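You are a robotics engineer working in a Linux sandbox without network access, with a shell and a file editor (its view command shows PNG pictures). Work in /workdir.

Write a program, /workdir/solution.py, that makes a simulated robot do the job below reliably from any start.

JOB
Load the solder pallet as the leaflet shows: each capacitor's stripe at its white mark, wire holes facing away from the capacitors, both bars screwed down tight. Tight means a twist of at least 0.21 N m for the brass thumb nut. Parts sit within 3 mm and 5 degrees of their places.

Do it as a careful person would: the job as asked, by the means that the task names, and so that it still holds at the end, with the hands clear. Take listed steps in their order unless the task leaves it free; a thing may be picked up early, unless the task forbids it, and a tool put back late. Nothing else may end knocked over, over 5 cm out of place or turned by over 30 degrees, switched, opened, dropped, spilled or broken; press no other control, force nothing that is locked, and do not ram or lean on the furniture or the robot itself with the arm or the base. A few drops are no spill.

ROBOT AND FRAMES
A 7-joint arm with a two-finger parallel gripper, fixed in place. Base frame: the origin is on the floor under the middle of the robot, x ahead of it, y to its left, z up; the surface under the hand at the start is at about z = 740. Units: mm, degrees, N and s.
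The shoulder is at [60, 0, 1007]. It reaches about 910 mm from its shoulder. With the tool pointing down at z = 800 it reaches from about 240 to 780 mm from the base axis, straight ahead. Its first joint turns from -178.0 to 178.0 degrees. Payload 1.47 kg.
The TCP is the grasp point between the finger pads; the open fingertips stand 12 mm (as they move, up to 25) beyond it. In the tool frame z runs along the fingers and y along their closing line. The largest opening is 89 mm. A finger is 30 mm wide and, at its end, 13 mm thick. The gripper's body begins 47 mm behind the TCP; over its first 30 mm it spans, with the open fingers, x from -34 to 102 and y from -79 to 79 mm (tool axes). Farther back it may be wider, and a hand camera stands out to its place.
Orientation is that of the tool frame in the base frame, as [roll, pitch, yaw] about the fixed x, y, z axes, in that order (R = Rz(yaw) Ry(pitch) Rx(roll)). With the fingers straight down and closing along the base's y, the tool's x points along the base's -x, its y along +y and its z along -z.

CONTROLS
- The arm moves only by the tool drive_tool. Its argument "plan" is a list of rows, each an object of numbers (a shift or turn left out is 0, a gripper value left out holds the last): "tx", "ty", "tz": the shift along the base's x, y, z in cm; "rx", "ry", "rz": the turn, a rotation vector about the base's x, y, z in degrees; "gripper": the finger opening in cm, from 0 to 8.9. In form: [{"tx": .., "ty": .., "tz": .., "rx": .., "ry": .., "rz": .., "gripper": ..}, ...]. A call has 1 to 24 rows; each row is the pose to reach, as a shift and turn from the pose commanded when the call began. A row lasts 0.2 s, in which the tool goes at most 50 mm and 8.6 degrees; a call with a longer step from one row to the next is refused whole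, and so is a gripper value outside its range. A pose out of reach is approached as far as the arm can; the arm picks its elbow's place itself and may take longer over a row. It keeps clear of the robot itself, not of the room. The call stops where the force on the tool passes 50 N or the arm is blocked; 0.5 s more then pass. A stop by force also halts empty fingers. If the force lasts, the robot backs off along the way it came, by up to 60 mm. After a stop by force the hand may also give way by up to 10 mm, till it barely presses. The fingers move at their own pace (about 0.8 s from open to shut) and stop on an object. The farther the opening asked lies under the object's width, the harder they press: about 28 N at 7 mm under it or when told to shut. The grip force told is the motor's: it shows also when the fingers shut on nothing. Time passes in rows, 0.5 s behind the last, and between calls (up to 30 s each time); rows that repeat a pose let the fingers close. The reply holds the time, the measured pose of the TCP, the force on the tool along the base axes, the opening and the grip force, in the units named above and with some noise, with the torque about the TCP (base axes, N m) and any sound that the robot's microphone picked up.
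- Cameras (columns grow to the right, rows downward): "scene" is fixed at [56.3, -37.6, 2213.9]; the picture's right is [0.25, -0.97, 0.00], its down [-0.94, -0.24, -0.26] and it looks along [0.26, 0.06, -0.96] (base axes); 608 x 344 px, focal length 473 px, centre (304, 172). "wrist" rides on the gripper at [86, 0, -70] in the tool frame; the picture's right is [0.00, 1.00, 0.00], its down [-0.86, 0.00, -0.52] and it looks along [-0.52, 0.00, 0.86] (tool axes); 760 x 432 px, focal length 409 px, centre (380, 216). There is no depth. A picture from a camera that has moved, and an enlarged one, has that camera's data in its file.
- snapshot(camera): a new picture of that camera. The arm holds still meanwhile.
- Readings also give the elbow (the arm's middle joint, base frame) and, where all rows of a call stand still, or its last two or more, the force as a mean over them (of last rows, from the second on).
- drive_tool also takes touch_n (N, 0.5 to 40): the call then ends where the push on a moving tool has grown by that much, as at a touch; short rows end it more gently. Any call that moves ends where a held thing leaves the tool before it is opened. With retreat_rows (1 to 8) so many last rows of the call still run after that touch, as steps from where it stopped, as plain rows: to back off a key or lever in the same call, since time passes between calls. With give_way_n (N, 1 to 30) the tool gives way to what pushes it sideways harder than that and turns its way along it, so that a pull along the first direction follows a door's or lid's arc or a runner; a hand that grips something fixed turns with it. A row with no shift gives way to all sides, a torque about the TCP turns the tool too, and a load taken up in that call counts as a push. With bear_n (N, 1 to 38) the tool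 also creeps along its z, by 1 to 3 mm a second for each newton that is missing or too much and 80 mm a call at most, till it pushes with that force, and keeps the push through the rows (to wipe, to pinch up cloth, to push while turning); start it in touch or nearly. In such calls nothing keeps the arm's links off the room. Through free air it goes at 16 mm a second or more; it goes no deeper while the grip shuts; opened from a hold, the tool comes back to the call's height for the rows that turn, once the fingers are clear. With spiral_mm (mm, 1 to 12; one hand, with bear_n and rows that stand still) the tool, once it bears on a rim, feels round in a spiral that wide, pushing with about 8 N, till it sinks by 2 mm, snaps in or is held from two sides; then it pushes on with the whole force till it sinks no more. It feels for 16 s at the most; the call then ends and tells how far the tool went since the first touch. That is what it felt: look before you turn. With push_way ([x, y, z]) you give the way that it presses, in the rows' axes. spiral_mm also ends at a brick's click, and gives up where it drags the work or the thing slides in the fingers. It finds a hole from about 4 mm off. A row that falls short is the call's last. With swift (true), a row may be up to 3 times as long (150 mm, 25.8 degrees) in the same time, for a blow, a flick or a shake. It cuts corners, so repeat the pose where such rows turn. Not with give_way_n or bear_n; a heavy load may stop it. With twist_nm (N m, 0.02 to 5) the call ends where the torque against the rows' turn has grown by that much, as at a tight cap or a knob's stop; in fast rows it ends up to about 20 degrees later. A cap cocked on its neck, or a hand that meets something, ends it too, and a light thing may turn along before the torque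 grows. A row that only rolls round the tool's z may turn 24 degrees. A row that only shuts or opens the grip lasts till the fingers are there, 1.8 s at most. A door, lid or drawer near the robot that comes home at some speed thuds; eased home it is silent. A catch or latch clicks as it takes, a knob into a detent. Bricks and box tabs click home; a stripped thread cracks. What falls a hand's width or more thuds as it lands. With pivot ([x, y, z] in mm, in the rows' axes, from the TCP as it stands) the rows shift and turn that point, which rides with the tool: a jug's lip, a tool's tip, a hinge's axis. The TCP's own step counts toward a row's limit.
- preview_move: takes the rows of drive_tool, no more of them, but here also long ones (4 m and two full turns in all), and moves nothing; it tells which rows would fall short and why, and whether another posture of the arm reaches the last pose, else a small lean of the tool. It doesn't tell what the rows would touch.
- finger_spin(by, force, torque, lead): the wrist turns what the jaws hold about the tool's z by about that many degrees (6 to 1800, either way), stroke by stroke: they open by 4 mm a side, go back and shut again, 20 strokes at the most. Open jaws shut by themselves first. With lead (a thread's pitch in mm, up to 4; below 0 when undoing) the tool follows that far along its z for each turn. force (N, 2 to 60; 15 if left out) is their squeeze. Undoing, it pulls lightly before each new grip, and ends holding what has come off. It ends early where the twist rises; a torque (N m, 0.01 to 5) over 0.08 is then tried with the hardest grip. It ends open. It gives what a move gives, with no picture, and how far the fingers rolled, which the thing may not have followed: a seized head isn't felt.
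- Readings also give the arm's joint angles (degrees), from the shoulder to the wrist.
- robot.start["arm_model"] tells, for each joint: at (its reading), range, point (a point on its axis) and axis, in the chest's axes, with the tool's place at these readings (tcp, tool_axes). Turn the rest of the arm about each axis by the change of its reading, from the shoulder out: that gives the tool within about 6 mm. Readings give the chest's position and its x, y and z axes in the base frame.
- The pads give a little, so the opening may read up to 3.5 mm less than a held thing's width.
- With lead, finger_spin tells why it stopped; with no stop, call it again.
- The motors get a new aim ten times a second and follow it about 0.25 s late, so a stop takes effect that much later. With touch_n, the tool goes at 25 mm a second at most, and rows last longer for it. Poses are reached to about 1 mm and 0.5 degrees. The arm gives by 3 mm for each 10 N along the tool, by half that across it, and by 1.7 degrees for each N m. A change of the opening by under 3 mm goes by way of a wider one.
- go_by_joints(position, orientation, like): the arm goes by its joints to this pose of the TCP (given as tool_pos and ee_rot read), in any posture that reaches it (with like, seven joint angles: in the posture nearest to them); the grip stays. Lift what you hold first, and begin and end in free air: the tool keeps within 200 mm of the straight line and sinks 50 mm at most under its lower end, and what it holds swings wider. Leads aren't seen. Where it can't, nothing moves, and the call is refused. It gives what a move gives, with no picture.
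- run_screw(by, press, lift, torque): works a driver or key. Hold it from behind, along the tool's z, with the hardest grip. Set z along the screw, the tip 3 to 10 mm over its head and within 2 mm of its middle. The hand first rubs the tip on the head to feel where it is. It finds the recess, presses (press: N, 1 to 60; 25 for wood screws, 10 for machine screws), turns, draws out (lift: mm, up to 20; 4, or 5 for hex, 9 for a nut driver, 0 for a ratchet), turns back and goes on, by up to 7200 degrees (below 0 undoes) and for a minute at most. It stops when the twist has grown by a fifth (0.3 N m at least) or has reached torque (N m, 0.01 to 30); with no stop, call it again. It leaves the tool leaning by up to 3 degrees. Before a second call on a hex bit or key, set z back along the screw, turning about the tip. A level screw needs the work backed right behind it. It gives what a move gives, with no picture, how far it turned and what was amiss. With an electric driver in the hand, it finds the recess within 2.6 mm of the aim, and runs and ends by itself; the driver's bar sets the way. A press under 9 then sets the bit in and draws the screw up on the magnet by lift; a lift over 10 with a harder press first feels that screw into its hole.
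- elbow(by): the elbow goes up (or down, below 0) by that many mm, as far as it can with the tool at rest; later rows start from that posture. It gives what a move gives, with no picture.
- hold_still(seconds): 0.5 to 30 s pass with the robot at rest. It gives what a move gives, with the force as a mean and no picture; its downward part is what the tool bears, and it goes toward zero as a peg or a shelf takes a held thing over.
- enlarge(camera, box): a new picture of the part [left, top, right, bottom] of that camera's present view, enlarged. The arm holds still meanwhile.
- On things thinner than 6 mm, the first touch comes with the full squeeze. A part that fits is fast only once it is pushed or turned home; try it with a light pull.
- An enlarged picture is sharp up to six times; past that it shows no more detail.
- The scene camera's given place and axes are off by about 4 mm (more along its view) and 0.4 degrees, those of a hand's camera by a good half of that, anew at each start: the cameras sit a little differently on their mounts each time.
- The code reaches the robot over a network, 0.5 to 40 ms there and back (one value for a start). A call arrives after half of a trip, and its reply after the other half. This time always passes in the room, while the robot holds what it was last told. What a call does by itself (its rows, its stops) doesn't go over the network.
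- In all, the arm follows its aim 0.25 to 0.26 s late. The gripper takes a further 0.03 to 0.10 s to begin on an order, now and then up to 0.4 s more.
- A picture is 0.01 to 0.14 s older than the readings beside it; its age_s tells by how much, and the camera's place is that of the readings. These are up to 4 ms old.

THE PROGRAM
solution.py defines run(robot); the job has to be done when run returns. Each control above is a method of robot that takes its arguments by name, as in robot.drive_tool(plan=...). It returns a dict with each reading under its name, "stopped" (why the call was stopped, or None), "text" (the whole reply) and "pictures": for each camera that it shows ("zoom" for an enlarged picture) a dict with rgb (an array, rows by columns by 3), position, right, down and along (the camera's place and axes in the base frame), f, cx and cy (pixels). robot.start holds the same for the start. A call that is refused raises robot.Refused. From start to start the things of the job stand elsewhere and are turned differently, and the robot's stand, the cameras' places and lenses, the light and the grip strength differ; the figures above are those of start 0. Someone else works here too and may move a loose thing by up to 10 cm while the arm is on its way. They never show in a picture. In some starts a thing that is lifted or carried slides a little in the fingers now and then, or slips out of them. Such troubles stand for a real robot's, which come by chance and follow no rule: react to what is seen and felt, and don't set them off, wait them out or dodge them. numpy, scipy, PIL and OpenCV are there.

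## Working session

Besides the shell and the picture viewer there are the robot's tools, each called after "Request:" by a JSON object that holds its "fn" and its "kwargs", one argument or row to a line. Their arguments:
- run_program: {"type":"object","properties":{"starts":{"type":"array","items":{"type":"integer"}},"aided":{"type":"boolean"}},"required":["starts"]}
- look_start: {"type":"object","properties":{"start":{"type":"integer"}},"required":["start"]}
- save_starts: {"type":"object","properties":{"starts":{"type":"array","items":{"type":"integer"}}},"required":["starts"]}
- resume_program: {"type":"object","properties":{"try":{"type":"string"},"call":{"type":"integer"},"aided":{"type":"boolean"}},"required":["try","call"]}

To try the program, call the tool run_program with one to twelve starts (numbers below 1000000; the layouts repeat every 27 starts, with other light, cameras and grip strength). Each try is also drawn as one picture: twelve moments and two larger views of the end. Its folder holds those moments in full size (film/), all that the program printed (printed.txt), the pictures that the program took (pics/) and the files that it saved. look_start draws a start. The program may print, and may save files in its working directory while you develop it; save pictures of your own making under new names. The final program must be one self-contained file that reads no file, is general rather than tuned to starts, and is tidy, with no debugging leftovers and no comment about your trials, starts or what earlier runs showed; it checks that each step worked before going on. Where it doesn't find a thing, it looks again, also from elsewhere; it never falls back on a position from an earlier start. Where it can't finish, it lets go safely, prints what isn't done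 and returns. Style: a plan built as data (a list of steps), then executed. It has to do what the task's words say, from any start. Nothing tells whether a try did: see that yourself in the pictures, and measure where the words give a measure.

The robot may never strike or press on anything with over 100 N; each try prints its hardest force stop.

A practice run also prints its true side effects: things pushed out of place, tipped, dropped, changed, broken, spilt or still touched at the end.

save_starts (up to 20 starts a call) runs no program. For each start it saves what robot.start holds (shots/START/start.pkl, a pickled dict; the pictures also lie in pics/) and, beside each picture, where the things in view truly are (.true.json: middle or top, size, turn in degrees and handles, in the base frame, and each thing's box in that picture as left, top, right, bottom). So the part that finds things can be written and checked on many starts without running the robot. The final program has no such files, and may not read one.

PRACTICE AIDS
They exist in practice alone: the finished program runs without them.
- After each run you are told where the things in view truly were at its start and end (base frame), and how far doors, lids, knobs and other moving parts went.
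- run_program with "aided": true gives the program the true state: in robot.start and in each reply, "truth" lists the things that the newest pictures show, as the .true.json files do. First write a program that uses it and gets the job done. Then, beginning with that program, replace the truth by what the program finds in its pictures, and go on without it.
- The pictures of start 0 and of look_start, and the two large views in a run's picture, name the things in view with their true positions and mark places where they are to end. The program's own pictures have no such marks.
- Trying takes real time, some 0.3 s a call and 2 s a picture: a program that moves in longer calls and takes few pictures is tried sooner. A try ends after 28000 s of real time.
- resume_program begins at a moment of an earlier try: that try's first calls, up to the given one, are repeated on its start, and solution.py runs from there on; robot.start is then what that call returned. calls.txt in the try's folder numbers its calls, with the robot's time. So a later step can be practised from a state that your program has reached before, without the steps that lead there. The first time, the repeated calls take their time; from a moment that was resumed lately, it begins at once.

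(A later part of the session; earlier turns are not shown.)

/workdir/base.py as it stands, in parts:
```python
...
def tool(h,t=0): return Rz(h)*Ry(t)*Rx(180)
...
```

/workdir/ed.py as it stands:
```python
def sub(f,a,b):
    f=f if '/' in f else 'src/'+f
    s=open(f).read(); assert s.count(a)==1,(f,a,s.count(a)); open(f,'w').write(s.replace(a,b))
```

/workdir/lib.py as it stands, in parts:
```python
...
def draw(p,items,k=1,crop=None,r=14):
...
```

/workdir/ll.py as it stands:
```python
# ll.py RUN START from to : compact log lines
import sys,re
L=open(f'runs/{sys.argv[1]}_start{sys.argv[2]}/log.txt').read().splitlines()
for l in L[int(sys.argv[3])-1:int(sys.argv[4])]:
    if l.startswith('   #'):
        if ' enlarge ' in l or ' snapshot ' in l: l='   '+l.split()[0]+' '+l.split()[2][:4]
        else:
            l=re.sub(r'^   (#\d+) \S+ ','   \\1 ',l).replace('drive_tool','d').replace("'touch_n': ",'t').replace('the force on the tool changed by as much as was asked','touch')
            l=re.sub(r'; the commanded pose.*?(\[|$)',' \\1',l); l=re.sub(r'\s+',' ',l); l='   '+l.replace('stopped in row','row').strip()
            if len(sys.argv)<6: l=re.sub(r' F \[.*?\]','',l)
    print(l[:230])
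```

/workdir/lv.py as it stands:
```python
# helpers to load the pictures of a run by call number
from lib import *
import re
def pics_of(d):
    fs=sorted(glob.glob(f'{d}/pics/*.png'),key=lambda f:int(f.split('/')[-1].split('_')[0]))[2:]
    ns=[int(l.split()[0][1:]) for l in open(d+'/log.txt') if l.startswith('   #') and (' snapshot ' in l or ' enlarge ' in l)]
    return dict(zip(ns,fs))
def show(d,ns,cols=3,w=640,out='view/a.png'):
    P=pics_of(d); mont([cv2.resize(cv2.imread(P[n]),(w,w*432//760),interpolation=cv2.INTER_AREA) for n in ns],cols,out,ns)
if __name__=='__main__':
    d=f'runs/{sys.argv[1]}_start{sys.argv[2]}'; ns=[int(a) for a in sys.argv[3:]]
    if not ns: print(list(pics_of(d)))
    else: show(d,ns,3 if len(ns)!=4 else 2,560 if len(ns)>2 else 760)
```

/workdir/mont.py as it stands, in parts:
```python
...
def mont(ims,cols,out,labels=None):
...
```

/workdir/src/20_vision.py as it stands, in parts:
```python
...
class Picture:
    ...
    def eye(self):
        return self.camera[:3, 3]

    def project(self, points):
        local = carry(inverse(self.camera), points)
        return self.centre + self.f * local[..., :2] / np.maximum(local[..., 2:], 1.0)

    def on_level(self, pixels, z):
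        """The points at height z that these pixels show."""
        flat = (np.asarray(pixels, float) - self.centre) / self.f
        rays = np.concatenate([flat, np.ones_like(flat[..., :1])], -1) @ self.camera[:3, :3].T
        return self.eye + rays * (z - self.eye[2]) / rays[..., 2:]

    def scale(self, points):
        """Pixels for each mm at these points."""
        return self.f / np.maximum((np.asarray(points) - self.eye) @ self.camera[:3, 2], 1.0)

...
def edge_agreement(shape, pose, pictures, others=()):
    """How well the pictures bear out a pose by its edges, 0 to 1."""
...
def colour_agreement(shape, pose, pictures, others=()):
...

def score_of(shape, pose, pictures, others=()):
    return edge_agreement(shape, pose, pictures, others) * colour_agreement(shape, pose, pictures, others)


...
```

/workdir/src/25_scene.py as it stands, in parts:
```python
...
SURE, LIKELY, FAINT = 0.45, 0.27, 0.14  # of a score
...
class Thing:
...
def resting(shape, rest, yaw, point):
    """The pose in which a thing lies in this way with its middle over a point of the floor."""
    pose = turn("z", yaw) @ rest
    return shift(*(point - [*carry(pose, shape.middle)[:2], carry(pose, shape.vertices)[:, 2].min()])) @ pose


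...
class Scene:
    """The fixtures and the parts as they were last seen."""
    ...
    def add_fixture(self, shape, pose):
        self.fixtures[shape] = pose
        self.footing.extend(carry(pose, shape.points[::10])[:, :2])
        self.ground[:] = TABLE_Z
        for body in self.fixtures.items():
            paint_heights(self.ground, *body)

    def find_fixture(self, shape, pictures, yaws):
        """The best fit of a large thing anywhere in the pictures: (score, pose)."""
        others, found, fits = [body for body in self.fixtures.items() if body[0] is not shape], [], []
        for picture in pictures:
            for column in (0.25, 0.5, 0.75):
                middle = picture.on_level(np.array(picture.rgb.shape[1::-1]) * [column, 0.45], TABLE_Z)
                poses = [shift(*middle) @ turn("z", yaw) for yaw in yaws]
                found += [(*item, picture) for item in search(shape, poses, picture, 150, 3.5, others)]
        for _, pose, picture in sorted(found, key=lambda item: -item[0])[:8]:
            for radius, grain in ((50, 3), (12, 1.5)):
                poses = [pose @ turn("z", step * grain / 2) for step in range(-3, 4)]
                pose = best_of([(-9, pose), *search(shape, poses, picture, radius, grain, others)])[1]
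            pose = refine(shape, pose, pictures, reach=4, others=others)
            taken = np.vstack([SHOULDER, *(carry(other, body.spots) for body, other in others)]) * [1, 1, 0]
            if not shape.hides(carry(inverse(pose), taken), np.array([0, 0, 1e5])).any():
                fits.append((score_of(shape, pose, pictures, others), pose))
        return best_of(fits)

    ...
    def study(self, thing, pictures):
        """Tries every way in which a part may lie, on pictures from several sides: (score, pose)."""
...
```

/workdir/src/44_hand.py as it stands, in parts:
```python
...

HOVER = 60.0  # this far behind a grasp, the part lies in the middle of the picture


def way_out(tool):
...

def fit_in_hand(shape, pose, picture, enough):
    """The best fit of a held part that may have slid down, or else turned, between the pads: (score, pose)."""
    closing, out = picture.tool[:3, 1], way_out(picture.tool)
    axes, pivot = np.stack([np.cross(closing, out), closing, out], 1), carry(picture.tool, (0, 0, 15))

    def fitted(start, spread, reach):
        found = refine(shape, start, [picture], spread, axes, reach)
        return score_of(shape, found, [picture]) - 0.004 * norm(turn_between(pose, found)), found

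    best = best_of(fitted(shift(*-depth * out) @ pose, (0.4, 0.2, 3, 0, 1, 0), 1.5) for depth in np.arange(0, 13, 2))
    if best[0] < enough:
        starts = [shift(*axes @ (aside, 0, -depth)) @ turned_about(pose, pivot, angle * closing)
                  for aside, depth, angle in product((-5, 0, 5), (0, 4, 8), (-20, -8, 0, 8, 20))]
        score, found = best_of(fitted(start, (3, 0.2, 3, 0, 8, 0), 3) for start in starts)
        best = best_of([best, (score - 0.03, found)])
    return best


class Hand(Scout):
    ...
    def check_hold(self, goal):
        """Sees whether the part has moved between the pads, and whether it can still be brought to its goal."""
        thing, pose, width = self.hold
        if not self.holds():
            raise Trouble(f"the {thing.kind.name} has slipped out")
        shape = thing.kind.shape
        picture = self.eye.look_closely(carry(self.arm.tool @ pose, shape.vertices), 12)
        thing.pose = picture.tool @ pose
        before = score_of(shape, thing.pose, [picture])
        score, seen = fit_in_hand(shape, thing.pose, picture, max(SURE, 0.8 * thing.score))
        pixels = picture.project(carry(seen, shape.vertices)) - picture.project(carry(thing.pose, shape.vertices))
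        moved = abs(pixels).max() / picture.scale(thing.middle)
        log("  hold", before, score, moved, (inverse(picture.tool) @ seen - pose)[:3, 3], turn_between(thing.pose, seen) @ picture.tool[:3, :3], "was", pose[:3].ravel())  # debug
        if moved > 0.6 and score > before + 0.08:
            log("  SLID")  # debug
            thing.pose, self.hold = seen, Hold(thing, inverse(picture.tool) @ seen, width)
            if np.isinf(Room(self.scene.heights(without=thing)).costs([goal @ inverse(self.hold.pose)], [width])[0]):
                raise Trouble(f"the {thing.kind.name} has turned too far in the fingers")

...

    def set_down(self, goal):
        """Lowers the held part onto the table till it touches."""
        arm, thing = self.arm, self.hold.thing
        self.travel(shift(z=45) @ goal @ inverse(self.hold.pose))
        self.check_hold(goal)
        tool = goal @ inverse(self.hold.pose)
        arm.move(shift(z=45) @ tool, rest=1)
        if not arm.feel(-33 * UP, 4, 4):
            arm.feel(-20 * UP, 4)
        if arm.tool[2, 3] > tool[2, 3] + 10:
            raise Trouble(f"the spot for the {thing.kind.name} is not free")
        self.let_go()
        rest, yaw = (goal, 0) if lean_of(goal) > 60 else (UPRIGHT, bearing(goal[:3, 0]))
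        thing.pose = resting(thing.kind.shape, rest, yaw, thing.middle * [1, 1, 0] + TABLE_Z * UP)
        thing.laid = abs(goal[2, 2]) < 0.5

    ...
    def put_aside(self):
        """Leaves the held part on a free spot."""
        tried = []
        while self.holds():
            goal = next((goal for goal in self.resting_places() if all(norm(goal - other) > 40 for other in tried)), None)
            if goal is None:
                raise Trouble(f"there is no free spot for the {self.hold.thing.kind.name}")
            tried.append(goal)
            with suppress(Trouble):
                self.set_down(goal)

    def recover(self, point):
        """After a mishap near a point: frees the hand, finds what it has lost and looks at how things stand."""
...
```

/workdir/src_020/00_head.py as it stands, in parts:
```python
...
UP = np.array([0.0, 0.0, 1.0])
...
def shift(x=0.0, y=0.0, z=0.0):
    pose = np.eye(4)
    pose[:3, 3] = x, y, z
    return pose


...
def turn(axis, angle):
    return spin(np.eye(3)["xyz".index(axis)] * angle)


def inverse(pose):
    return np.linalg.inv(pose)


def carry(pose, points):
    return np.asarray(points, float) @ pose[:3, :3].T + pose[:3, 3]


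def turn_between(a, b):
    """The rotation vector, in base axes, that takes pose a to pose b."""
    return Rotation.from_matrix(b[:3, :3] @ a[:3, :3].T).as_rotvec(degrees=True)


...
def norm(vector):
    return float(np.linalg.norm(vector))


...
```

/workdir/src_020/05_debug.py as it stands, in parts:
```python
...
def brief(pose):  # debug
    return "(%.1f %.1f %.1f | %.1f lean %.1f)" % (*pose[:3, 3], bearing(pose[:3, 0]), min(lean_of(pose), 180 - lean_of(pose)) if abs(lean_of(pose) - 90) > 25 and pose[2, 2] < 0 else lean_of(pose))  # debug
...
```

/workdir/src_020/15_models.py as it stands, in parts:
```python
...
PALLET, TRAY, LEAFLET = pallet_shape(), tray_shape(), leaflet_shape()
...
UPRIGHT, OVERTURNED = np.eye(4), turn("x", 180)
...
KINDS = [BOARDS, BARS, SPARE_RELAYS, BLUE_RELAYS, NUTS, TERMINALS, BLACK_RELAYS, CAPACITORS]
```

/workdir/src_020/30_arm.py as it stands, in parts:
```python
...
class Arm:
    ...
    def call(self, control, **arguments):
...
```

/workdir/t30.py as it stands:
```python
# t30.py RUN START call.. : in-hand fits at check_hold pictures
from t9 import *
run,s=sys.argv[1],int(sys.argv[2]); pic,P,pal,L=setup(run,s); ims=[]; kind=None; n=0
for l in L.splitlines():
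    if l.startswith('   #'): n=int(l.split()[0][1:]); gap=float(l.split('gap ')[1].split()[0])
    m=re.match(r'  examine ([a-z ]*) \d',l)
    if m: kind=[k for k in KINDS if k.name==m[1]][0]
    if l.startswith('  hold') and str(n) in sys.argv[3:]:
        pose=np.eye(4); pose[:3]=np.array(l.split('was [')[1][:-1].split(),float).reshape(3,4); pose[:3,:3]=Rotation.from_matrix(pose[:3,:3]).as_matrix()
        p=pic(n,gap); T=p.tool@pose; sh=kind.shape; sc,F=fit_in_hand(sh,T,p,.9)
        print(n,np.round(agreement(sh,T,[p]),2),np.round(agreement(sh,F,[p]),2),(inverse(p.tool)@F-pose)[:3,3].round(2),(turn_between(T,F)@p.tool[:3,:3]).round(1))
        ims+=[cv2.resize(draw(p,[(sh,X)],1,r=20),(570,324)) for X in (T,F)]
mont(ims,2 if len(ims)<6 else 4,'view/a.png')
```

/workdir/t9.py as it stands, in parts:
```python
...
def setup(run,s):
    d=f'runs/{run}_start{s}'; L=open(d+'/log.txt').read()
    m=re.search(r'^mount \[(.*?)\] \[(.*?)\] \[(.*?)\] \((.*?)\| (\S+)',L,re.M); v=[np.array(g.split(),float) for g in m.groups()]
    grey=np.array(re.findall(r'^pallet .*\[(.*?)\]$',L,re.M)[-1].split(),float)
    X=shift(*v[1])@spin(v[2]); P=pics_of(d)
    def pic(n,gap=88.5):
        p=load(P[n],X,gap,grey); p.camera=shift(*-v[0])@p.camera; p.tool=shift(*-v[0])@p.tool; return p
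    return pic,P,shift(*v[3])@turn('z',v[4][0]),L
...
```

View /workdir/view/a.png

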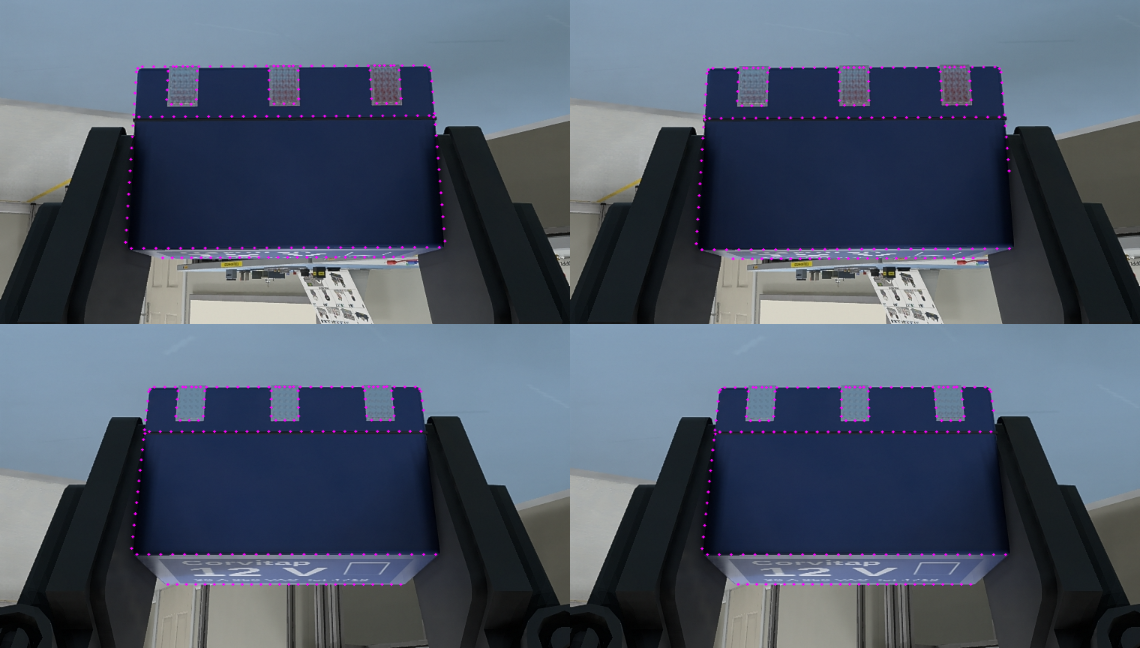

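```bash
cd /workdir && export OMP_NUM_THREADS=1 OPENBLAS_NUM_THREADS=1 && cat > t31.py <<'E'
# t31.py RUN starts: all in-hand fits anew; prints slides (old or new) and weak fits
from t9 import *
run=sys.argv[1]; allv={}
for s in map(int,sys.argv[2:]):
  pic,P,pal,L=setup(run,s); kind=None; n=0; LL=L.splitlines()
  for i,l in enumerate(LL):
    if l.startswith('   #'): n=int(l.split()[0][1:]); gap=float(l.split('gap ')[1].split()[0])
    m=re.match(r'  examine ([a-z ]*) (\d\S*)',l)
    if m: kind=[k for k in KINDS if k.name==m[1]][0]
    if l.startswith('  hold'):
        pose=np.eye(4); pose[:3]=np.array(l.split('was [')[1][:-1].split(),float).reshape(3,4); pose[:3,:3]=Rotation.from_matrix(pose[:3,:3]).as_matrix()
        p=pic(n,gap); T=p.tool@pose; sh=kind.shape; before=score_of(sh,T,[p]); sc,F=fit_in_hand(sh,T,p,.6)
        moved=abs(p.project(carry(F,sh.vertices))-p.project(carry(T,sh.vertices))).max()/p.scale(T[:3,3]); new=moved>.6 and sc>before+.08; old='SLID' in LL[i+1]
        allv.setdefault(kind.name,[]).append(sc)
        if new!=old or sc<.5 or (new and norm(turn_between(T,F))>3): print(s,n,kind.name,'old',l.split()[1:4],'SLID'*old,'new %.2f %.2f %.1f'%(before,sc,moved),'SLID'*int(new),(inverse(p.tool)@F-pose)[:3,3].round(1),(turn_between(T,F)@p.tool[:3,:3]).round(1)[1],flush=True)
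for k,v in allv.items(): print(k,len(v),np.percentile(v,(0,10,50,100)).round(2))
E
(python t31.py 020 81 86 89 90 91 92 93 94 95 97 99 102 > o0.txt 2>&1 & python t31.py 019 55 56 57 58 60 61 69 71 73 74 76 78 > o1.txt 2>&1; wait; cat o0.txt o1.txt)
```

```text
89 434 terminal block old ['0.12', '0.58', '6.29'] SLID new 0.14 0.70 6.1 SLID [-2.1 -0.1  4.2] -23.1
89 511 terminal block old ['0.23', '0.53', '5.09'] SLID new 0.18 0.69 4.9 SLID [-2.8 -0.   2.7] -24.5
89 538 terminal block old ['0.61', '0.60', '0.54']  new 0.46 0.60 1.6 SLID [-4.5 -0.2  4.4] -7.5
90 159 blue relay old ['0.71', '0.79', '0.53']  new 0.73 0.85 0.7 SLID [-0.7 -0.   0.5] 0.3
90 462 terminal block old ['0.44', '0.53', '5.09'] SLID new 0.26 0.58 4.9 SLID [ 5.8  0.  -2.2] 13.4
91 214 blue relay old ['0.42', '0.50', '0.36']  new 0.58 0.71 1.1 SLID [ 0.7 -0.1 -0.7] 1.5
91 327 black relay old ['0.42', '0.55', '5.63'] SLID new 0.40 0.58 3.1 SLID [-1.6 -0.1 -0.8] -7.0
91 632 blue relay old ['0.29', '0.76', '4.15'] SLID new 0.86 0.92 0.3  [-0.3  0.1  0. ] -0.0
91 669 blue relay old ['0.30', '0.75', '8.53'] SLID new 0.91 0.91 0.1  [-0.1  0.   0.1] 0.1
91 955 thumb nut old ['0.17', '0.18', '8.94']  new 0.17 0.18 9.3  [-0.2  0.  11.7] -0.2
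94 596 thumb nut old ['0.19', '0.19', '0.11']  new 0.15 0.19 0.4  [-0.1 -0.  -0.4] -0.1
95 34 board old ['0.80', '0.84', '0.31']  new 0.73 0.84 0.7 SLID [-0.6 -0.1  0.9] -0.2
95 78 board old ['0.81', '0.84', '0.41']  new 0.73 0.86 0.8 SLID [-0.6 -0.1  0.9] -0.2
95 100 board old ['0.78', '0.83', '0.39']  new 0.73 0.83 0.8 SLID [-0.6 -0.   1. ] -0.4
95 217 black relay old ['0.82', '0.90', '0.60']  new 0.80 0.89 0.8 SLID [-1.1  0.2  1.2] -0.5
99 169 black relay old ['0.13', '0.27', '12.98'] SLID new 0.13 0.58 13.0 SLID [3.5 0.  8.4] 13.1
board 51 [0.71 0.75 0.8  0.88]
blue relay 55 [0.58 0.77 0.81 0.95]
black relay 35 [0.58 0.79 0.87 0.95]
capacitor 52 [0.51 0.56 0.74 0.87]
terminal block 84 [0.58 0.83 0.9  0.94]
bar 29 [0.88 0.89 0.93 0.96]
thumb nut 28 [0.18 0.84 0.89 0.95]
55 148 board old ['0.28', '0.28', '1.45']  new 0.49 0.61 1.9 SLID [ 0.5  0.4 -1.5] -0.4
58 177 board old ['0.83', '0.89', '0.71']  new 0.74 0.89 0.7 SLID [-0.8 -0.   0.9] -0.2
60 150 blue relay old ['0.51', '0.51', '0.41']  new 0.57 0.69 0.6 SLID [-0.2  0.  -0.1] 0.5
60 203 blue relay old ['0.36', '0.50', '11.12'] SLID new 0.85 0.94 0.5  [-0.  -0.1 -0.5] -0.0
69 172 black relay old ['0.71', '0.89', '1.80'] SLID new 0.90 0.91 0.2  [-0.4  0.   0.3] -0.2
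69 222 black relay old ['0.72', '0.92', '0.91'] SLID new 0.93 0.93 0.1  [-0.2  0.   0.2] 0.1
69 514 terminal block old ['0.35', '0.70', '0.60']  new 0.54 0.84 0.7 SLID [-0.4  0.2 -0.5] 0.2
69 537 terminal block old ['0.39', '0.48', '0.35']  new 0.45 0.63 0.8 SLID [ 0.   0.2 -0.7] 0.8
71 40 board old ['0.79', '0.82', '0.28']  new 0.73 0.82 0.6 SLID [-0.5 -0.1  0.8] 0.0
71 181 black relay old ['0.84', '0.92', '0.48']  new 0.77 0.92 0.6 SLID [-0.8 -0.1  0.6] 0.3
73 94 board old ['0.56', '0.57', '0.11']  new 0.57 0.76 2.8 SLID [ 0.5 -0.8 -3.3] -0.1
73 308 black relay old ['0.26', '0.29', '0.38']  new 0.22 0.31 13.3 SLID [ 4.2 -0.   1.1] -12.2
73 314 black relay old ['0.26', '0.29', '8.57']  new 0.22 0.30 13.4 SLID [ 4.1 -0.   1.5] -12.1
73 319 black relay old ['0.25', '0.34', '8.03'] SLID new 0.21 0.29 13.4  [ 1.3 -0.   6. ] -12.1
73 791 thumb nut old ['0.44', '0.45', '0.14']  new 0.45 0.46 0.2  [-0.1 -0.  -0.1] -0.4
74 101 board old ['0.75', '0.80', '0.39']  new 0.70 0.80 0.8 SLID [-0.5 -0.2  0.8] -0.3
74 184 black relay old ['0.85', '0.91', '0.38']  new 0.79 0.88 0.6 SLID [-0.7 -0.2  0.8] -0.3
74 614 thumb nut old ['0.16', '0.21', '8.91']  new 0.11 0.20 9.6 SLID [-0.1 -0.  11.9] -0.1
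76 478 capacitor old ['0.17', '0.13', '13.87']  new 0.18 0.19 2.9  [ 4.2  0.1 -1. ] -1.0
78 37 board old ['0.84', '0.84', '0.16']  new 0.73 0.84 0.7 SLID [-0.5  0.   0.3] -0.0
78 48 board old ['0.84', '0.84', '0.18']  new 0.74 0.84 0.7 SLID [-0.5  0.   0.3] 0.0
78 73 board old ['0.78', '0.79', '0.20']  new 0.66 0.79 0.7 SLID [-0.6  0.   0.3] 0.1
78 116 board old ['0.80', '0.82', '0.18']  new 0.69 0.81 0.6 SLID [-0.5  0.   0.1] -0.0
78 183 board old ['0.73', '0.79', '0.31']  new 0.55 0.80 0.9 SLID [-0.7 -0.   0.2] -0.7
78 198 board old ['0.81', '0.82', '0.17']  new 0.67 0.82 0.8 SLID [-0.6 -0.   0.4] 0.2
78 209 board old ['0.80', '0.81', '0.24']  new 0.69 0.81 0.8 SLID [-0.5 -0.   0.4] 0.2
78 230 blue relay old ['0.69', '0.73', '0.42']  new 0.75 0.85 0.8 SLID [-0.5  0.   0.3] 0.6
board 59 [0.61 0.77 0.82 0.89]
blue relay 35 [0.61 0.8  0.85 0.96]
black relay 43 [0.29 0.64 0.89 0.97]
capacitor 63 [0.19 0.6  0.76 0.87]
terminal block 81 [0.63 0.82 0.9  0.94]
bar 26 [0.9  0.93 0.94 0.97]
thumb nut 20 [0.2  0.71 0.9  0.96]
```

```bash
cd /workdir && export OMP_NUM_THREADS=1 OPENBLAS_NUM_THREADS=1 && python - <<'E'
from ed import sub
sub('20_vision.py','''def score_of(shape, pose, pictures, others=()):
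    return edge_agreement(shape, pose, pictures, others) * colour_agreement(shape, pose, pictures, others)
''','''def score_of(shape, pose, pictures, others=(), glare=0.0):
    """Edges and colours together; glare is the share of the colours that is taken on trust."""
    return edge_agreement(shape, pose, pictures, others) * (glare + (1 - glare) * colour_agreement(shape, pose, pictures, others))
''')
sub('44_hand.py','return score_of(shape, found, [picture]) - 0.004','return score_of(shape, found, [picture], glare=GLARE) - 0.004')
sub('44_hand.py','before = score_of(shape, thing.pose, [picture])','before = score_of(shape, thing.pose, [picture], glare=GLARE)')
sub('44_hand.py','''lies in the middle of the picture
''','''lies in the middle of the picture
GLARE = 0.7  # a held part is known for what it is, so its colours count for little
''')
s=open('t31.py').read().replace('before=score_of(sh,T,[p])','before=score_of(sh,T,[p],glare=GLARE)').replace('fit_in_hand(sh,T,p,.6)','fit_in_hand(sh,T,p,.68)').replace('if new!=old or sc<.5','if (new!=old and moved>1) or sc<.6'); open('t31.py','w').write(s)
E
(python t31.py 020 81 86 89 90 91 92 93 94 95 97 99 102 > o0.txt 2>&1 & python t31.py 019 55 56 57 58 60 61 69 71 73 74 76 78 > o1.txt 2>&1; wait; cat o0.txt o1.txt)
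```

```text
89 434 terminal block old ['0.12', '0.58', '6.29'] SLID new 0.21 0.71 6.1 SLID [-2.1 -0.1  4.2] -23.1
89 511 terminal block old ['0.23', '0.53', '5.09'] SLID new 0.27 0.69 4.9 SLID [-2.6 -0.   2.4] -24.2
89 538 terminal block old ['0.61', '0.60', '0.54']  new 0.62 0.79 1.1 SLID [-1.6 -0.2  2.6] 2.8
90 462 terminal block old ['0.44', '0.53', '5.09'] SLID new 0.52 0.73 4.9 SLID [ 5.8  0.  -2.2] 13.4
91 214 blue relay old ['0.42', '0.50', '0.36']  new 0.60 0.73 1.1 SLID [ 0.7 -0.1 -0.7] 1.5
board 51 [0.78 0.8  0.85 0.89]
blue relay 55 [0.68 0.79 0.82 0.95]
black relay 35 [0.63 0.82 0.88 0.95]
capacitor 52 [0.76 0.78 0.84 0.91]
terminal block 84 [0.69 0.86 0.9  0.95]
bar 29 [0.88 0.89 0.93 0.96]
thumb nut 28 [0.69 0.88 0.92 0.95]
55 148 board old ['0.28', '0.28', '1.45']  new 0.61 0.75 1.2 SLID [-0.   0.5 -0.9] -0.5
73 94 board old ['0.56', '0.57', '0.11']  new 0.59 0.78 2.8 SLID [ 0.5 -0.8 -3.3] -0.1
73 308 black relay old ['0.26', '0.29', '0.38']  new 0.26 0.31 13.3  [ 4.2 -0.   1.1] -12.2
73 314 black relay old ['0.26', '0.29', '8.57']  new 0.26 0.31 9.9  [-5.4  0.1 15.1] 1.0
73 319 black relay old ['0.25', '0.34', '8.03'] SLID new 0.26 0.32 9.8  [-5.3  0.1 15. ] 1.2
76 478 capacitor old ['0.17', '0.13', '13.87']  new 0.58 0.57 0.4  [-0.2  0.2  0.4] 0.5
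board 59 [0.75 0.83 0.86 0.9 ]
blue relay 35 [0.62 0.82 0.87 0.96]
black relay 43 [0.31 0.78 0.89 0.97]
capacitor 63 [0.57 0.81 0.86 0.9 ]
terminal block 81 [0.78 0.88 0.91 0.94]
bar 26 [0.9  0.93 0.94 0.97]
thumb nut 20 [0.68 0.89 0.93 0.96]
```

```bash
cd /workdir && export OMP_NUM_THREADS=1 OPENBLAS_NUM_THREADS=1 && python t30.py 019 73 94 308 && cp view/a.png view/b.png && python t30.py 020 89 434 511 && python - <<'E'
import cv2,numpy as np
cv2.imwrite('view/a.png',np.hstack([cv2.imread('view/b.png'),cv2.imread('view/a.png')])[::1,::1])
E
python ll.py 019 73 440 530 | grep -v "^   #[0-9]* \(d\|prev\|elb\)" | cut -c1-150; python ll.py 020 89 600 800 | grep -v "^   #[0-9]* \(d\|prev\|elb\|snap\)" | grep -v "follow\|sits" | cut -c1-150
```

```text
94 [0.6  0.95] [0.82 0.96] [ 0.5  -0.82 -3.28] [ 0.  -0.1 -0. ]
308 [0.28 0.78] [0.39 1.  ] [ 4.22 -0.01  1.15] [  0.  -12.2  -0. ]
434 [0.24 0.6 ] [0.83 1.  ] [-2.13 -0.05  4.21] [ -0.  -23.1   0. ]
511 [0.3 0.6] [0.82 1.  ] [-2.55 -0.04  2.42] [ -0.  -24.2   0. ]
   #292 enla
  examine black relay 0.51 (655.9 475.9 764.8 | 129.4 lean 90.0) free -0.01 (655.8 476.0 765.2 | 129.4 lean 90.1)
   #294 enla
   #297 enla
  study black relay 0.62 (655.9 475.5 764.8 | 129.3 lean 90.0) free 0.61 (656.0 475.5 764.7 | 129.3 lean 90.2)
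  sits the near right board [184.44 437.02  12.2 ] [-30.92  86.07  30.66]
  move 14.76 32 (660.2 479.0 788.2 | 39.3 lean 20.0) -> (490.0 -360.7 788.2 | -90.0 lean 20.0)
   #308 enla
  hold 0.26 0.29 0.38 [ 0.18 -0.07 -0.57] [-0.   -0.16 -0.  ] was [ -0.     0.34   0.94 -13.2   -1.    -0.    -0.     0.02   0.    -0.94   0.34  20.53
TROUBLE the spot for the black relay is not free
   #314 enla
  hold 0.26 0.29 8.57 [1.18 0.04 2.93] [ 0.   -7.75 -0.  ] was [ -0.     0.34   0.94 -13.2   -1.    -0.    -0.     0.02   0.    -0.94   0.34  20.53]
   #319 enla
  hold 0.25 0.34 8.03 [-1.57 -0.04  6.42] [ 0.   -6.13 -0.  ] was [ -0.     0.34   0.94 -13.2   -1.    -0.    -0.     0.02   0.    -0.94   0.34  20.53
  SLID
  seek black relay 2 [ 411.45 -348.62  880.5 ]
   #324 snap
   #326 snap
  blob black relay [ 382. -258.] 0.75 (365.4 -247.5 740.0 | 82.7 lean 0.0)
  move 2.19 50 (365.4 -247.5 776.9 | 82.7 lean 0.0) -> (471.5 38.4 789.5 | -89.8 lean 0.0)
   #329 enla
  examine black relay 0.91 (365.0 -247.5 740.0 | 82.8 lean 0.0) free 0.01 (365.0 -247.8 739.6 | 82.7 lean 0.2)
  sits the near right board [-106.49 -285.99  -12.6 ] [-0.    0.   -7.39]
  move 1.80 50 (365.0 -247.5 776.9 | 82.8 lean 0.0) -> (471.5 38.4 789.5 | -89.8 lean 0.0)
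   #335 enla
  in hand 0.90 [-0.25 -0.5   0.22] [-0.  -0.   0.3]
TROUBLE the arm was stopped in row 19: the held thing left the tool; the commanded pose is now the measured one
  seek black relay 2 [ 399.15 -155.3   834.8 ]
   #341 snap
   #343 snap
  follow True 0.78 [ 0.22 -1.05] -0.16
  blob black relay [ 416. -145.] 0.92 (410.8 -125.1 740.0 | 8.5 lean 0.0)
  move 2.01 50 (410.8 -125.1 776.9 | 8.5 lean 0.0) -> (471.5 38.4 789.5 | -89.8 lean 0.0)
   #346 enla
  examine black relay 0.87 (410.6 -124.6 740.0 | 8.2 lean 0.0) free 0.02 (410.3 -124.7 739.3 | 8.2 lean 0.1)
  sits the near right board [ -60.88 -163.06  -12.6 ] [  0.     0.   -81.93]
  move 1.80 50 (410.6 -124.6 776.9 | 8.2 lean 0.0) -> (471.5 38.4 789.5 | -89.8 lean 0.0)
   #355 enla
  in hand 0.83 [-0.34 -0.53  0.09] [-0.   -0.   -0.07]
   #391 enla
  in hand 0.68 [-0.08 -0.52  0.45] [-0.    0.    0.13]
TROUBLE the arm was stopped in row 13: the held thing left the tool; the commanded pose is now the measured one
  seek terminal block 4 [666.52 244.54 858.7 ]
  blob terminal block [615. 318.] 0.55 (614.9 315.3 752.0 | 23.5 lean 0.0)
  move 1.14 14 (614.9 315.3 785.3 | 23.5 lean 0.0) -> (446.3 -0.2 785.9 | -89.7 lean 0.0)
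   #399 enla
  examine terminal block 0.35 (615.0 323.4 752.0 | -156.4 lean 0.0) free 0.02 (616.6 323.5 753.1 | -156.2 lean 3.9)
   #401 enla
   #404 enla
  study terminal block 0.53 (608.5 328.9 758.9 | 23.1 lean 90.0) free 0.67 (615.5 312.5 762.2 | -156.8 lean 112.0)
  move 15.21 26 (611.9 320.9 782.1 | 113.2 lean 12.0) -> (470.0 -251.0 768.8 | -90.0 lean 10.0)
TROUBLE the fingers did not shut on the terminal block
  gone terminal block (615.5 312.5 762.2 | -156.8 lean 112.0)
  blob terminal block [663. 328.] 0.56 (664.4 325.7 752.0 | 23.2 lean 0.0)
  move 1.18 14 (664.4 325.7 785.3 | 23.2 lean 0.0) -> (446.3 -0.2 785.9 | -89.7 lean 0.0)
   #419 enla
  examine terminal block 0.36 (666.0 332.3 752.0 | -156.0 lean 0.0) free -0.04 (667.0 333.2 752.1 | -156.3 lean 3.2)
   #421 enla
   #424 enla
  study terminal block 0.52 (660.2 338.0 758.9 | 23.5 lean 90.0) free 0.69 (667.5 321.6 762.4 | -156.1 lean 112.2)
  move 13.47 26 (661.3 334.8 783.2 | 113.7 lean 12.3) -> (470.0 -255.5 771.7 | -90.0 lean 10.0)
   #434 enla
  hold 0.12 0.58 6.29 [-0.88 -0.09  2.34] [ -0.   -26.58  -0.  ] was [  0.     0.18   0.98 -10.04  -1.     0.     0.    -0.02  -0.    -0.98   0.18  23
  SLID
  move 10.28 26 (471.6 -274.5 770.8 | -90.0 lean 30.0) -> (470.0 -240.4 771.0 | -90.0 lean 45.0)
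   #444 go_by_joints 0 {'position': [420.3252159231036, -215.79096081617712, 1020.0], 'like': [-30.91647770920909, -11.146137423634173, -0.0, 120.0511
   #446 enla
  examine terminal block 0.69 (471.7 -278.0 746.9 | -179.9 lean 90.0) free 0.02 (471.7 -279.1 747.8 | -179.8 lean 91.3)
   #449 enla
   #451 enla
  study terminal block 0.57 (471.5 -278.3 746.9 | 180.0 lean 90.0) free 0.55 (471.6 -278.5 747.2 | 0.2 lean 89.6)
  move 11.40 26 (471.5 -254.4 771.3 | -90.0 lean 40.0) -> (452.7 -270.0 771.2 | -150.0 lean 35.0)
TROUBLE the arm was stopped in row 9: the held thing left the tool; the commanded pose is now the measured one
  seek terminal block 4 [ 471.51 -268.23  856.1 ]
  blob terminal block [ 492. -308.] 0.48 (495.3 -309.1 740.0 | 61.2 lean 0.0)
  move 1.04 14 (495.3 -309.1 773.3 | 61.2 lean 0.0) -> (446.3 -0.2 785.9 | -89.7 lean 0.0)
   #468 enla
  examine terminal block 0.30 (495.7 -308.8 740.0 | 62.3 lean 0.0) free 0.07 (495.5 -310.6 738.5 | 62.3 lean 3.3)
   #471 enla
   #475 enla
  study terminal block 0.52 (501.4 -312.9 746.9 | 62.4 lean 90.0) free 0.58 (486.1 -304.9 750.6 | 62.7 lean 64.8)
  move 14.36 26 (500.1 -311.9 770.6 | -27.5 lean 15.2) -> (470.0 -255.5 771.7 | -90.0 lean 10.0)
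TROUBLE the arm was stopped in row 11: the held thing left the tool; the commanded pose is now the measured one
  seek terminal block 4 [ 494.21 -309.13  825.8 ]
  blob terminal block [ 510. -330.] 0.53 (513.6 -330.2 740.0 | 71.6 lean 0.0)
  move 1.09 14 (513.6 -330.2 773.3 | 71.6 lean 0.0) -> (446.3 -0.2 785.9 | -89.7 lean 0.0)
   #492 enla
  examine terminal block 0.31 (509.4 -325.5 740.0 | -108.0 lean 0.0) free 0.04 (509.7 -325.3 739.6 | -107.8 lean 2.6)
   #494 enla
   #497 enla
  study terminal block 0.52 (520.1 -332.8 746.9 | 72.6 lean 90.0) free 0.58 (503.3 -327.8 750.8 | 72.9 lean 113.6)
  move 14.34 26 (517.8 -332.1 771.2 | -17.2 lean 13.6) -> (470.0 -255.5 771.7 | -90.0 lean 10.0)
   #511 enla
  hold 0.23 0.53 5.09 [-1.2  -0.05  0.43] [  0.   -27.67  -0.  ] was [ 0.    0.17  0.98 -9.77 -1.    0.    0.   -0.03 -0.   -0.98  0.17 23.08]
  SLID
  move 10.29 26 (471.6 -272.9 770.8 | -90.0 lean 30.0) -> (470.0 -240.4 771.0 | -90.0 lean 45.0)
   #520 enla
  examine terminal block 0.69 (471.6 -275.6 746.9 | 179.9 lean 90.0) free -0.00 (471.6 -276.7 747.7 | 179.9 lean 90.7)
   #523 enla
   #525 enla
  study terminal block 0.60 (471.6 -275.9 746.9 | 179.5 lean 90.0) free 0.60 (471.6 -276.2 747.4 | -0.0 lean 90.7)
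  move 11.40 26 (471.8 -251.9 771.3 | -90.5 lean 40.0) -> (452.7 -270.0 771.2 | -150.0 lean 35.0)
```

View /workdir/view/a.png

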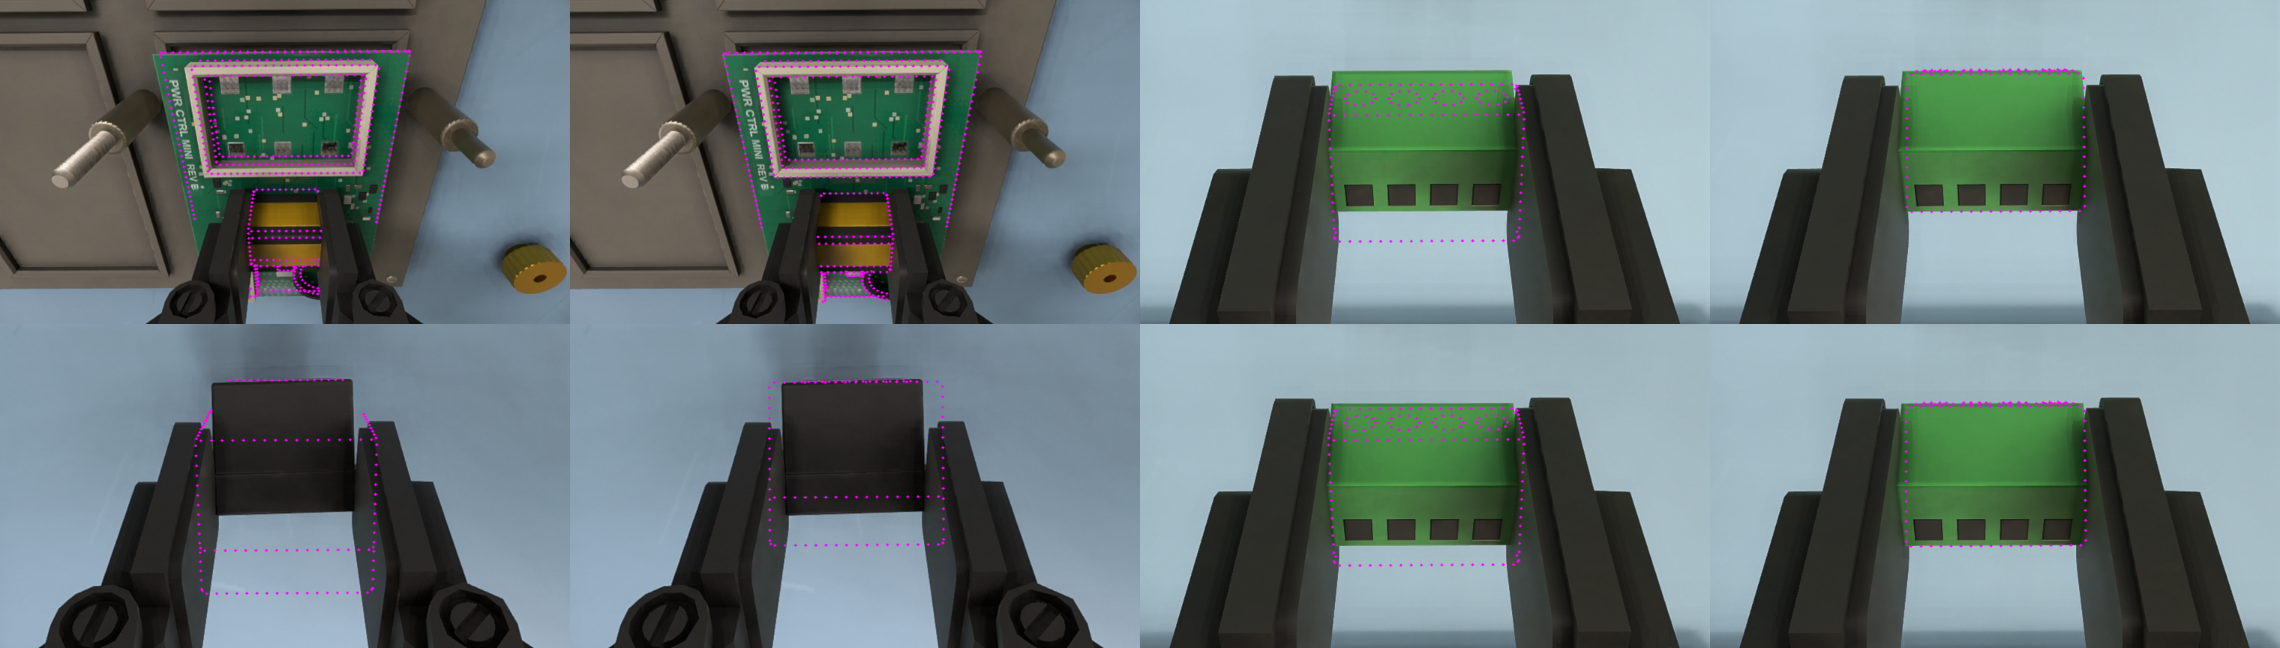

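```bash
cd /workdir && export OMP_NUM_THREADS=1 OPENBLAS_NUM_THREADS=1 && python - <<'E'
from ed import sub
sub('44_hand.py','''                  for aside, depth, angle in product((-5, 0, 5), (0, 4, 8), (-20, -8, 0, 8, 20))]
''','''                  for aside, depth, angle in (*product((-5, 0, 5), (0, 4, 8), (-20, -8, 0, 8, 20)), *product((0,), range(12, 31, 3), (0,)))]
''')
sub('44_hand.py','''picture, max(SURE, 0.8 * thing.score))''','''picture)''')
sub('44_hand.py','''def fit_in_hand(shape, pose, picture, enough):''','''def fit_in_hand(shape, pose, picture):''')
sub('44_hand.py','''    if best[0] < enough:''','''    if best[0] < 0.7:''')
sub('44_hand.py','''    def set_down(self, goal):
        """Lowers the held part onto the table till it touches."""''','''    def set_down(self, goal, slack=10):
        """Lowers the held part onto the table till it touches, at most slack mm early."""''')
sub('44_hand.py','''> tool[2, 3] + 10:''','''> tool[2, 3] + slack:''')
sub('44_hand.py','''                self.set_down(goal)

    def recover''','''                self.set_down(goal, 10 if len(tried) == 1 else 45)

    def recover''')
import re
for f in ('t30.py','t31.py'):
    s=open(f).read().replace(',p,.68)',',p)').replace(',p,.9)',',p)'); open(f,'w').write(s)
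E
cat > t32.py <<'E'
# t32.py RUN START call.. : study anew the picture triples that end at these calls
from t9 import *
import lib; lib.log=lambda *a:None
run,s=sys.argv[1],int(sys.argv[2]); pic,P,pal,L=setup(run,s); ims=[]; n=0; ps=[]
sc=Scene(); sc.add_fixture(PALLET,pal)
m=re.findall(r'fixture True \S+ \((.*?)\| (\S+)',L)[-1]; sc.add_fixture(TRAY,shift(*map(float,m[0].split()))@turn('z',float(m[1])))
for l in L.splitlines():
    if l.startswith('   #'):
        n=int(l.split()[0][1:]); gap=float(l.split('gap ')[1].split()[0])
        if n in P: ps.append((n,gap))
    m=re.match(r'  examine ([a-z ]*) (\S+) \((.*?)\| (\S+) lean (\S+)\)',l)
    if m: ex=m; ps=ps[-1:]
    if l.startswith('  study') and (str(n) in sys.argv[3:] or len(sys.argv)==3):
        kind=[k for k in KINDS if k.name==ex[1]][0]; pics=[pic(*a) for a in ps]
        p=pics[-1]; mid=p.on_level(np.array(p.rgb.shape[1::-1])/2,float(ex[3].split()[2])+10)
        T=shift(*map(float,ex[3].split()))@turn('z',float(ex[4])) if float(ex[5])<3 else resting(kind.shape,UPRIGHT,0,mid*[1,1,0]+740*UP)
        th=Thing(kind,T,.3); sc.things=[th]; t=time.time(); score,T=sc.study(th,pics)
        print(s,n,l[8:].strip(),'NEW %.2f'%score,brief(T),'%.0fs'%(time.time()-t),flush=True)
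        ims+=[cv2.resize(draw(p,[(kind.shape,T)],2,60,r=26),(300,260)) for p in pics]
if ims: mont(ims,6,f'view/a{s}.png')
E
python t32.py 020 89 & python t30.py 019 73 308; wait
```

```text
308 [0.28 0.78] [0.69 1.  ] [-7.1  -0.25 23.85] [-0.  -6.6 -0. ]
89 404 terminal block 0.53 (608.5 328.9 758.9 | 23.1 lean 90.0) free 0.67 (615.5 312.5 762.2 | -156.8 lean 112.0) NEW 0.70 (608.6 328.8 758.9 | -156.4 lean 90.0) 7s
89 424 terminal block 0.52 (660.2 338.0 758.9 | 23.5 lean 90.0) free 0.69 (667.5 321.6 762.4 | -156.1 lean 112.2) NEW 0.68 (660.2 337.8 758.9 | -156.0 lean 90.0) 8s
89 451 terminal block 0.57 (471.5 -278.3 746.9 | 180.0 lean 90.0) free 0.55 (471.6 -278.5 747.2 | 0.2 lean 89.6) NEW 0.66 (471.6 -278.6 747.4 | 0.2 lean 90.1) 7s
89 475 terminal block 0.52 (501.4 -312.9 746.9 | 62.4 lean 90.0) free 0.58 (486.1 -304.9 750.6 | 62.7 lean 64.8) NEW 0.70 (501.5 -312.9 747.1 | 62.3 lean 89.7) 7s
89 497 terminal block 0.52 (520.1 -332.8 746.9 | 72.6 lean 90.0) free 0.58 (503.3 -327.8 750.8 | 72.9 lean 113.6) NEW 0.73 (520.2 -332.7 747.6 | 72.5 lean 90.6) 7s
89 525 terminal block 0.60 (471.6 -275.9 746.9 | 179.5 lean 90.0) free 0.60 (471.6 -276.2 747.4 | -0.0 lean 90.7) NEW 0.67 (471.6 -276.2 747.4 | -0.2 lean 90.4) 8s
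```

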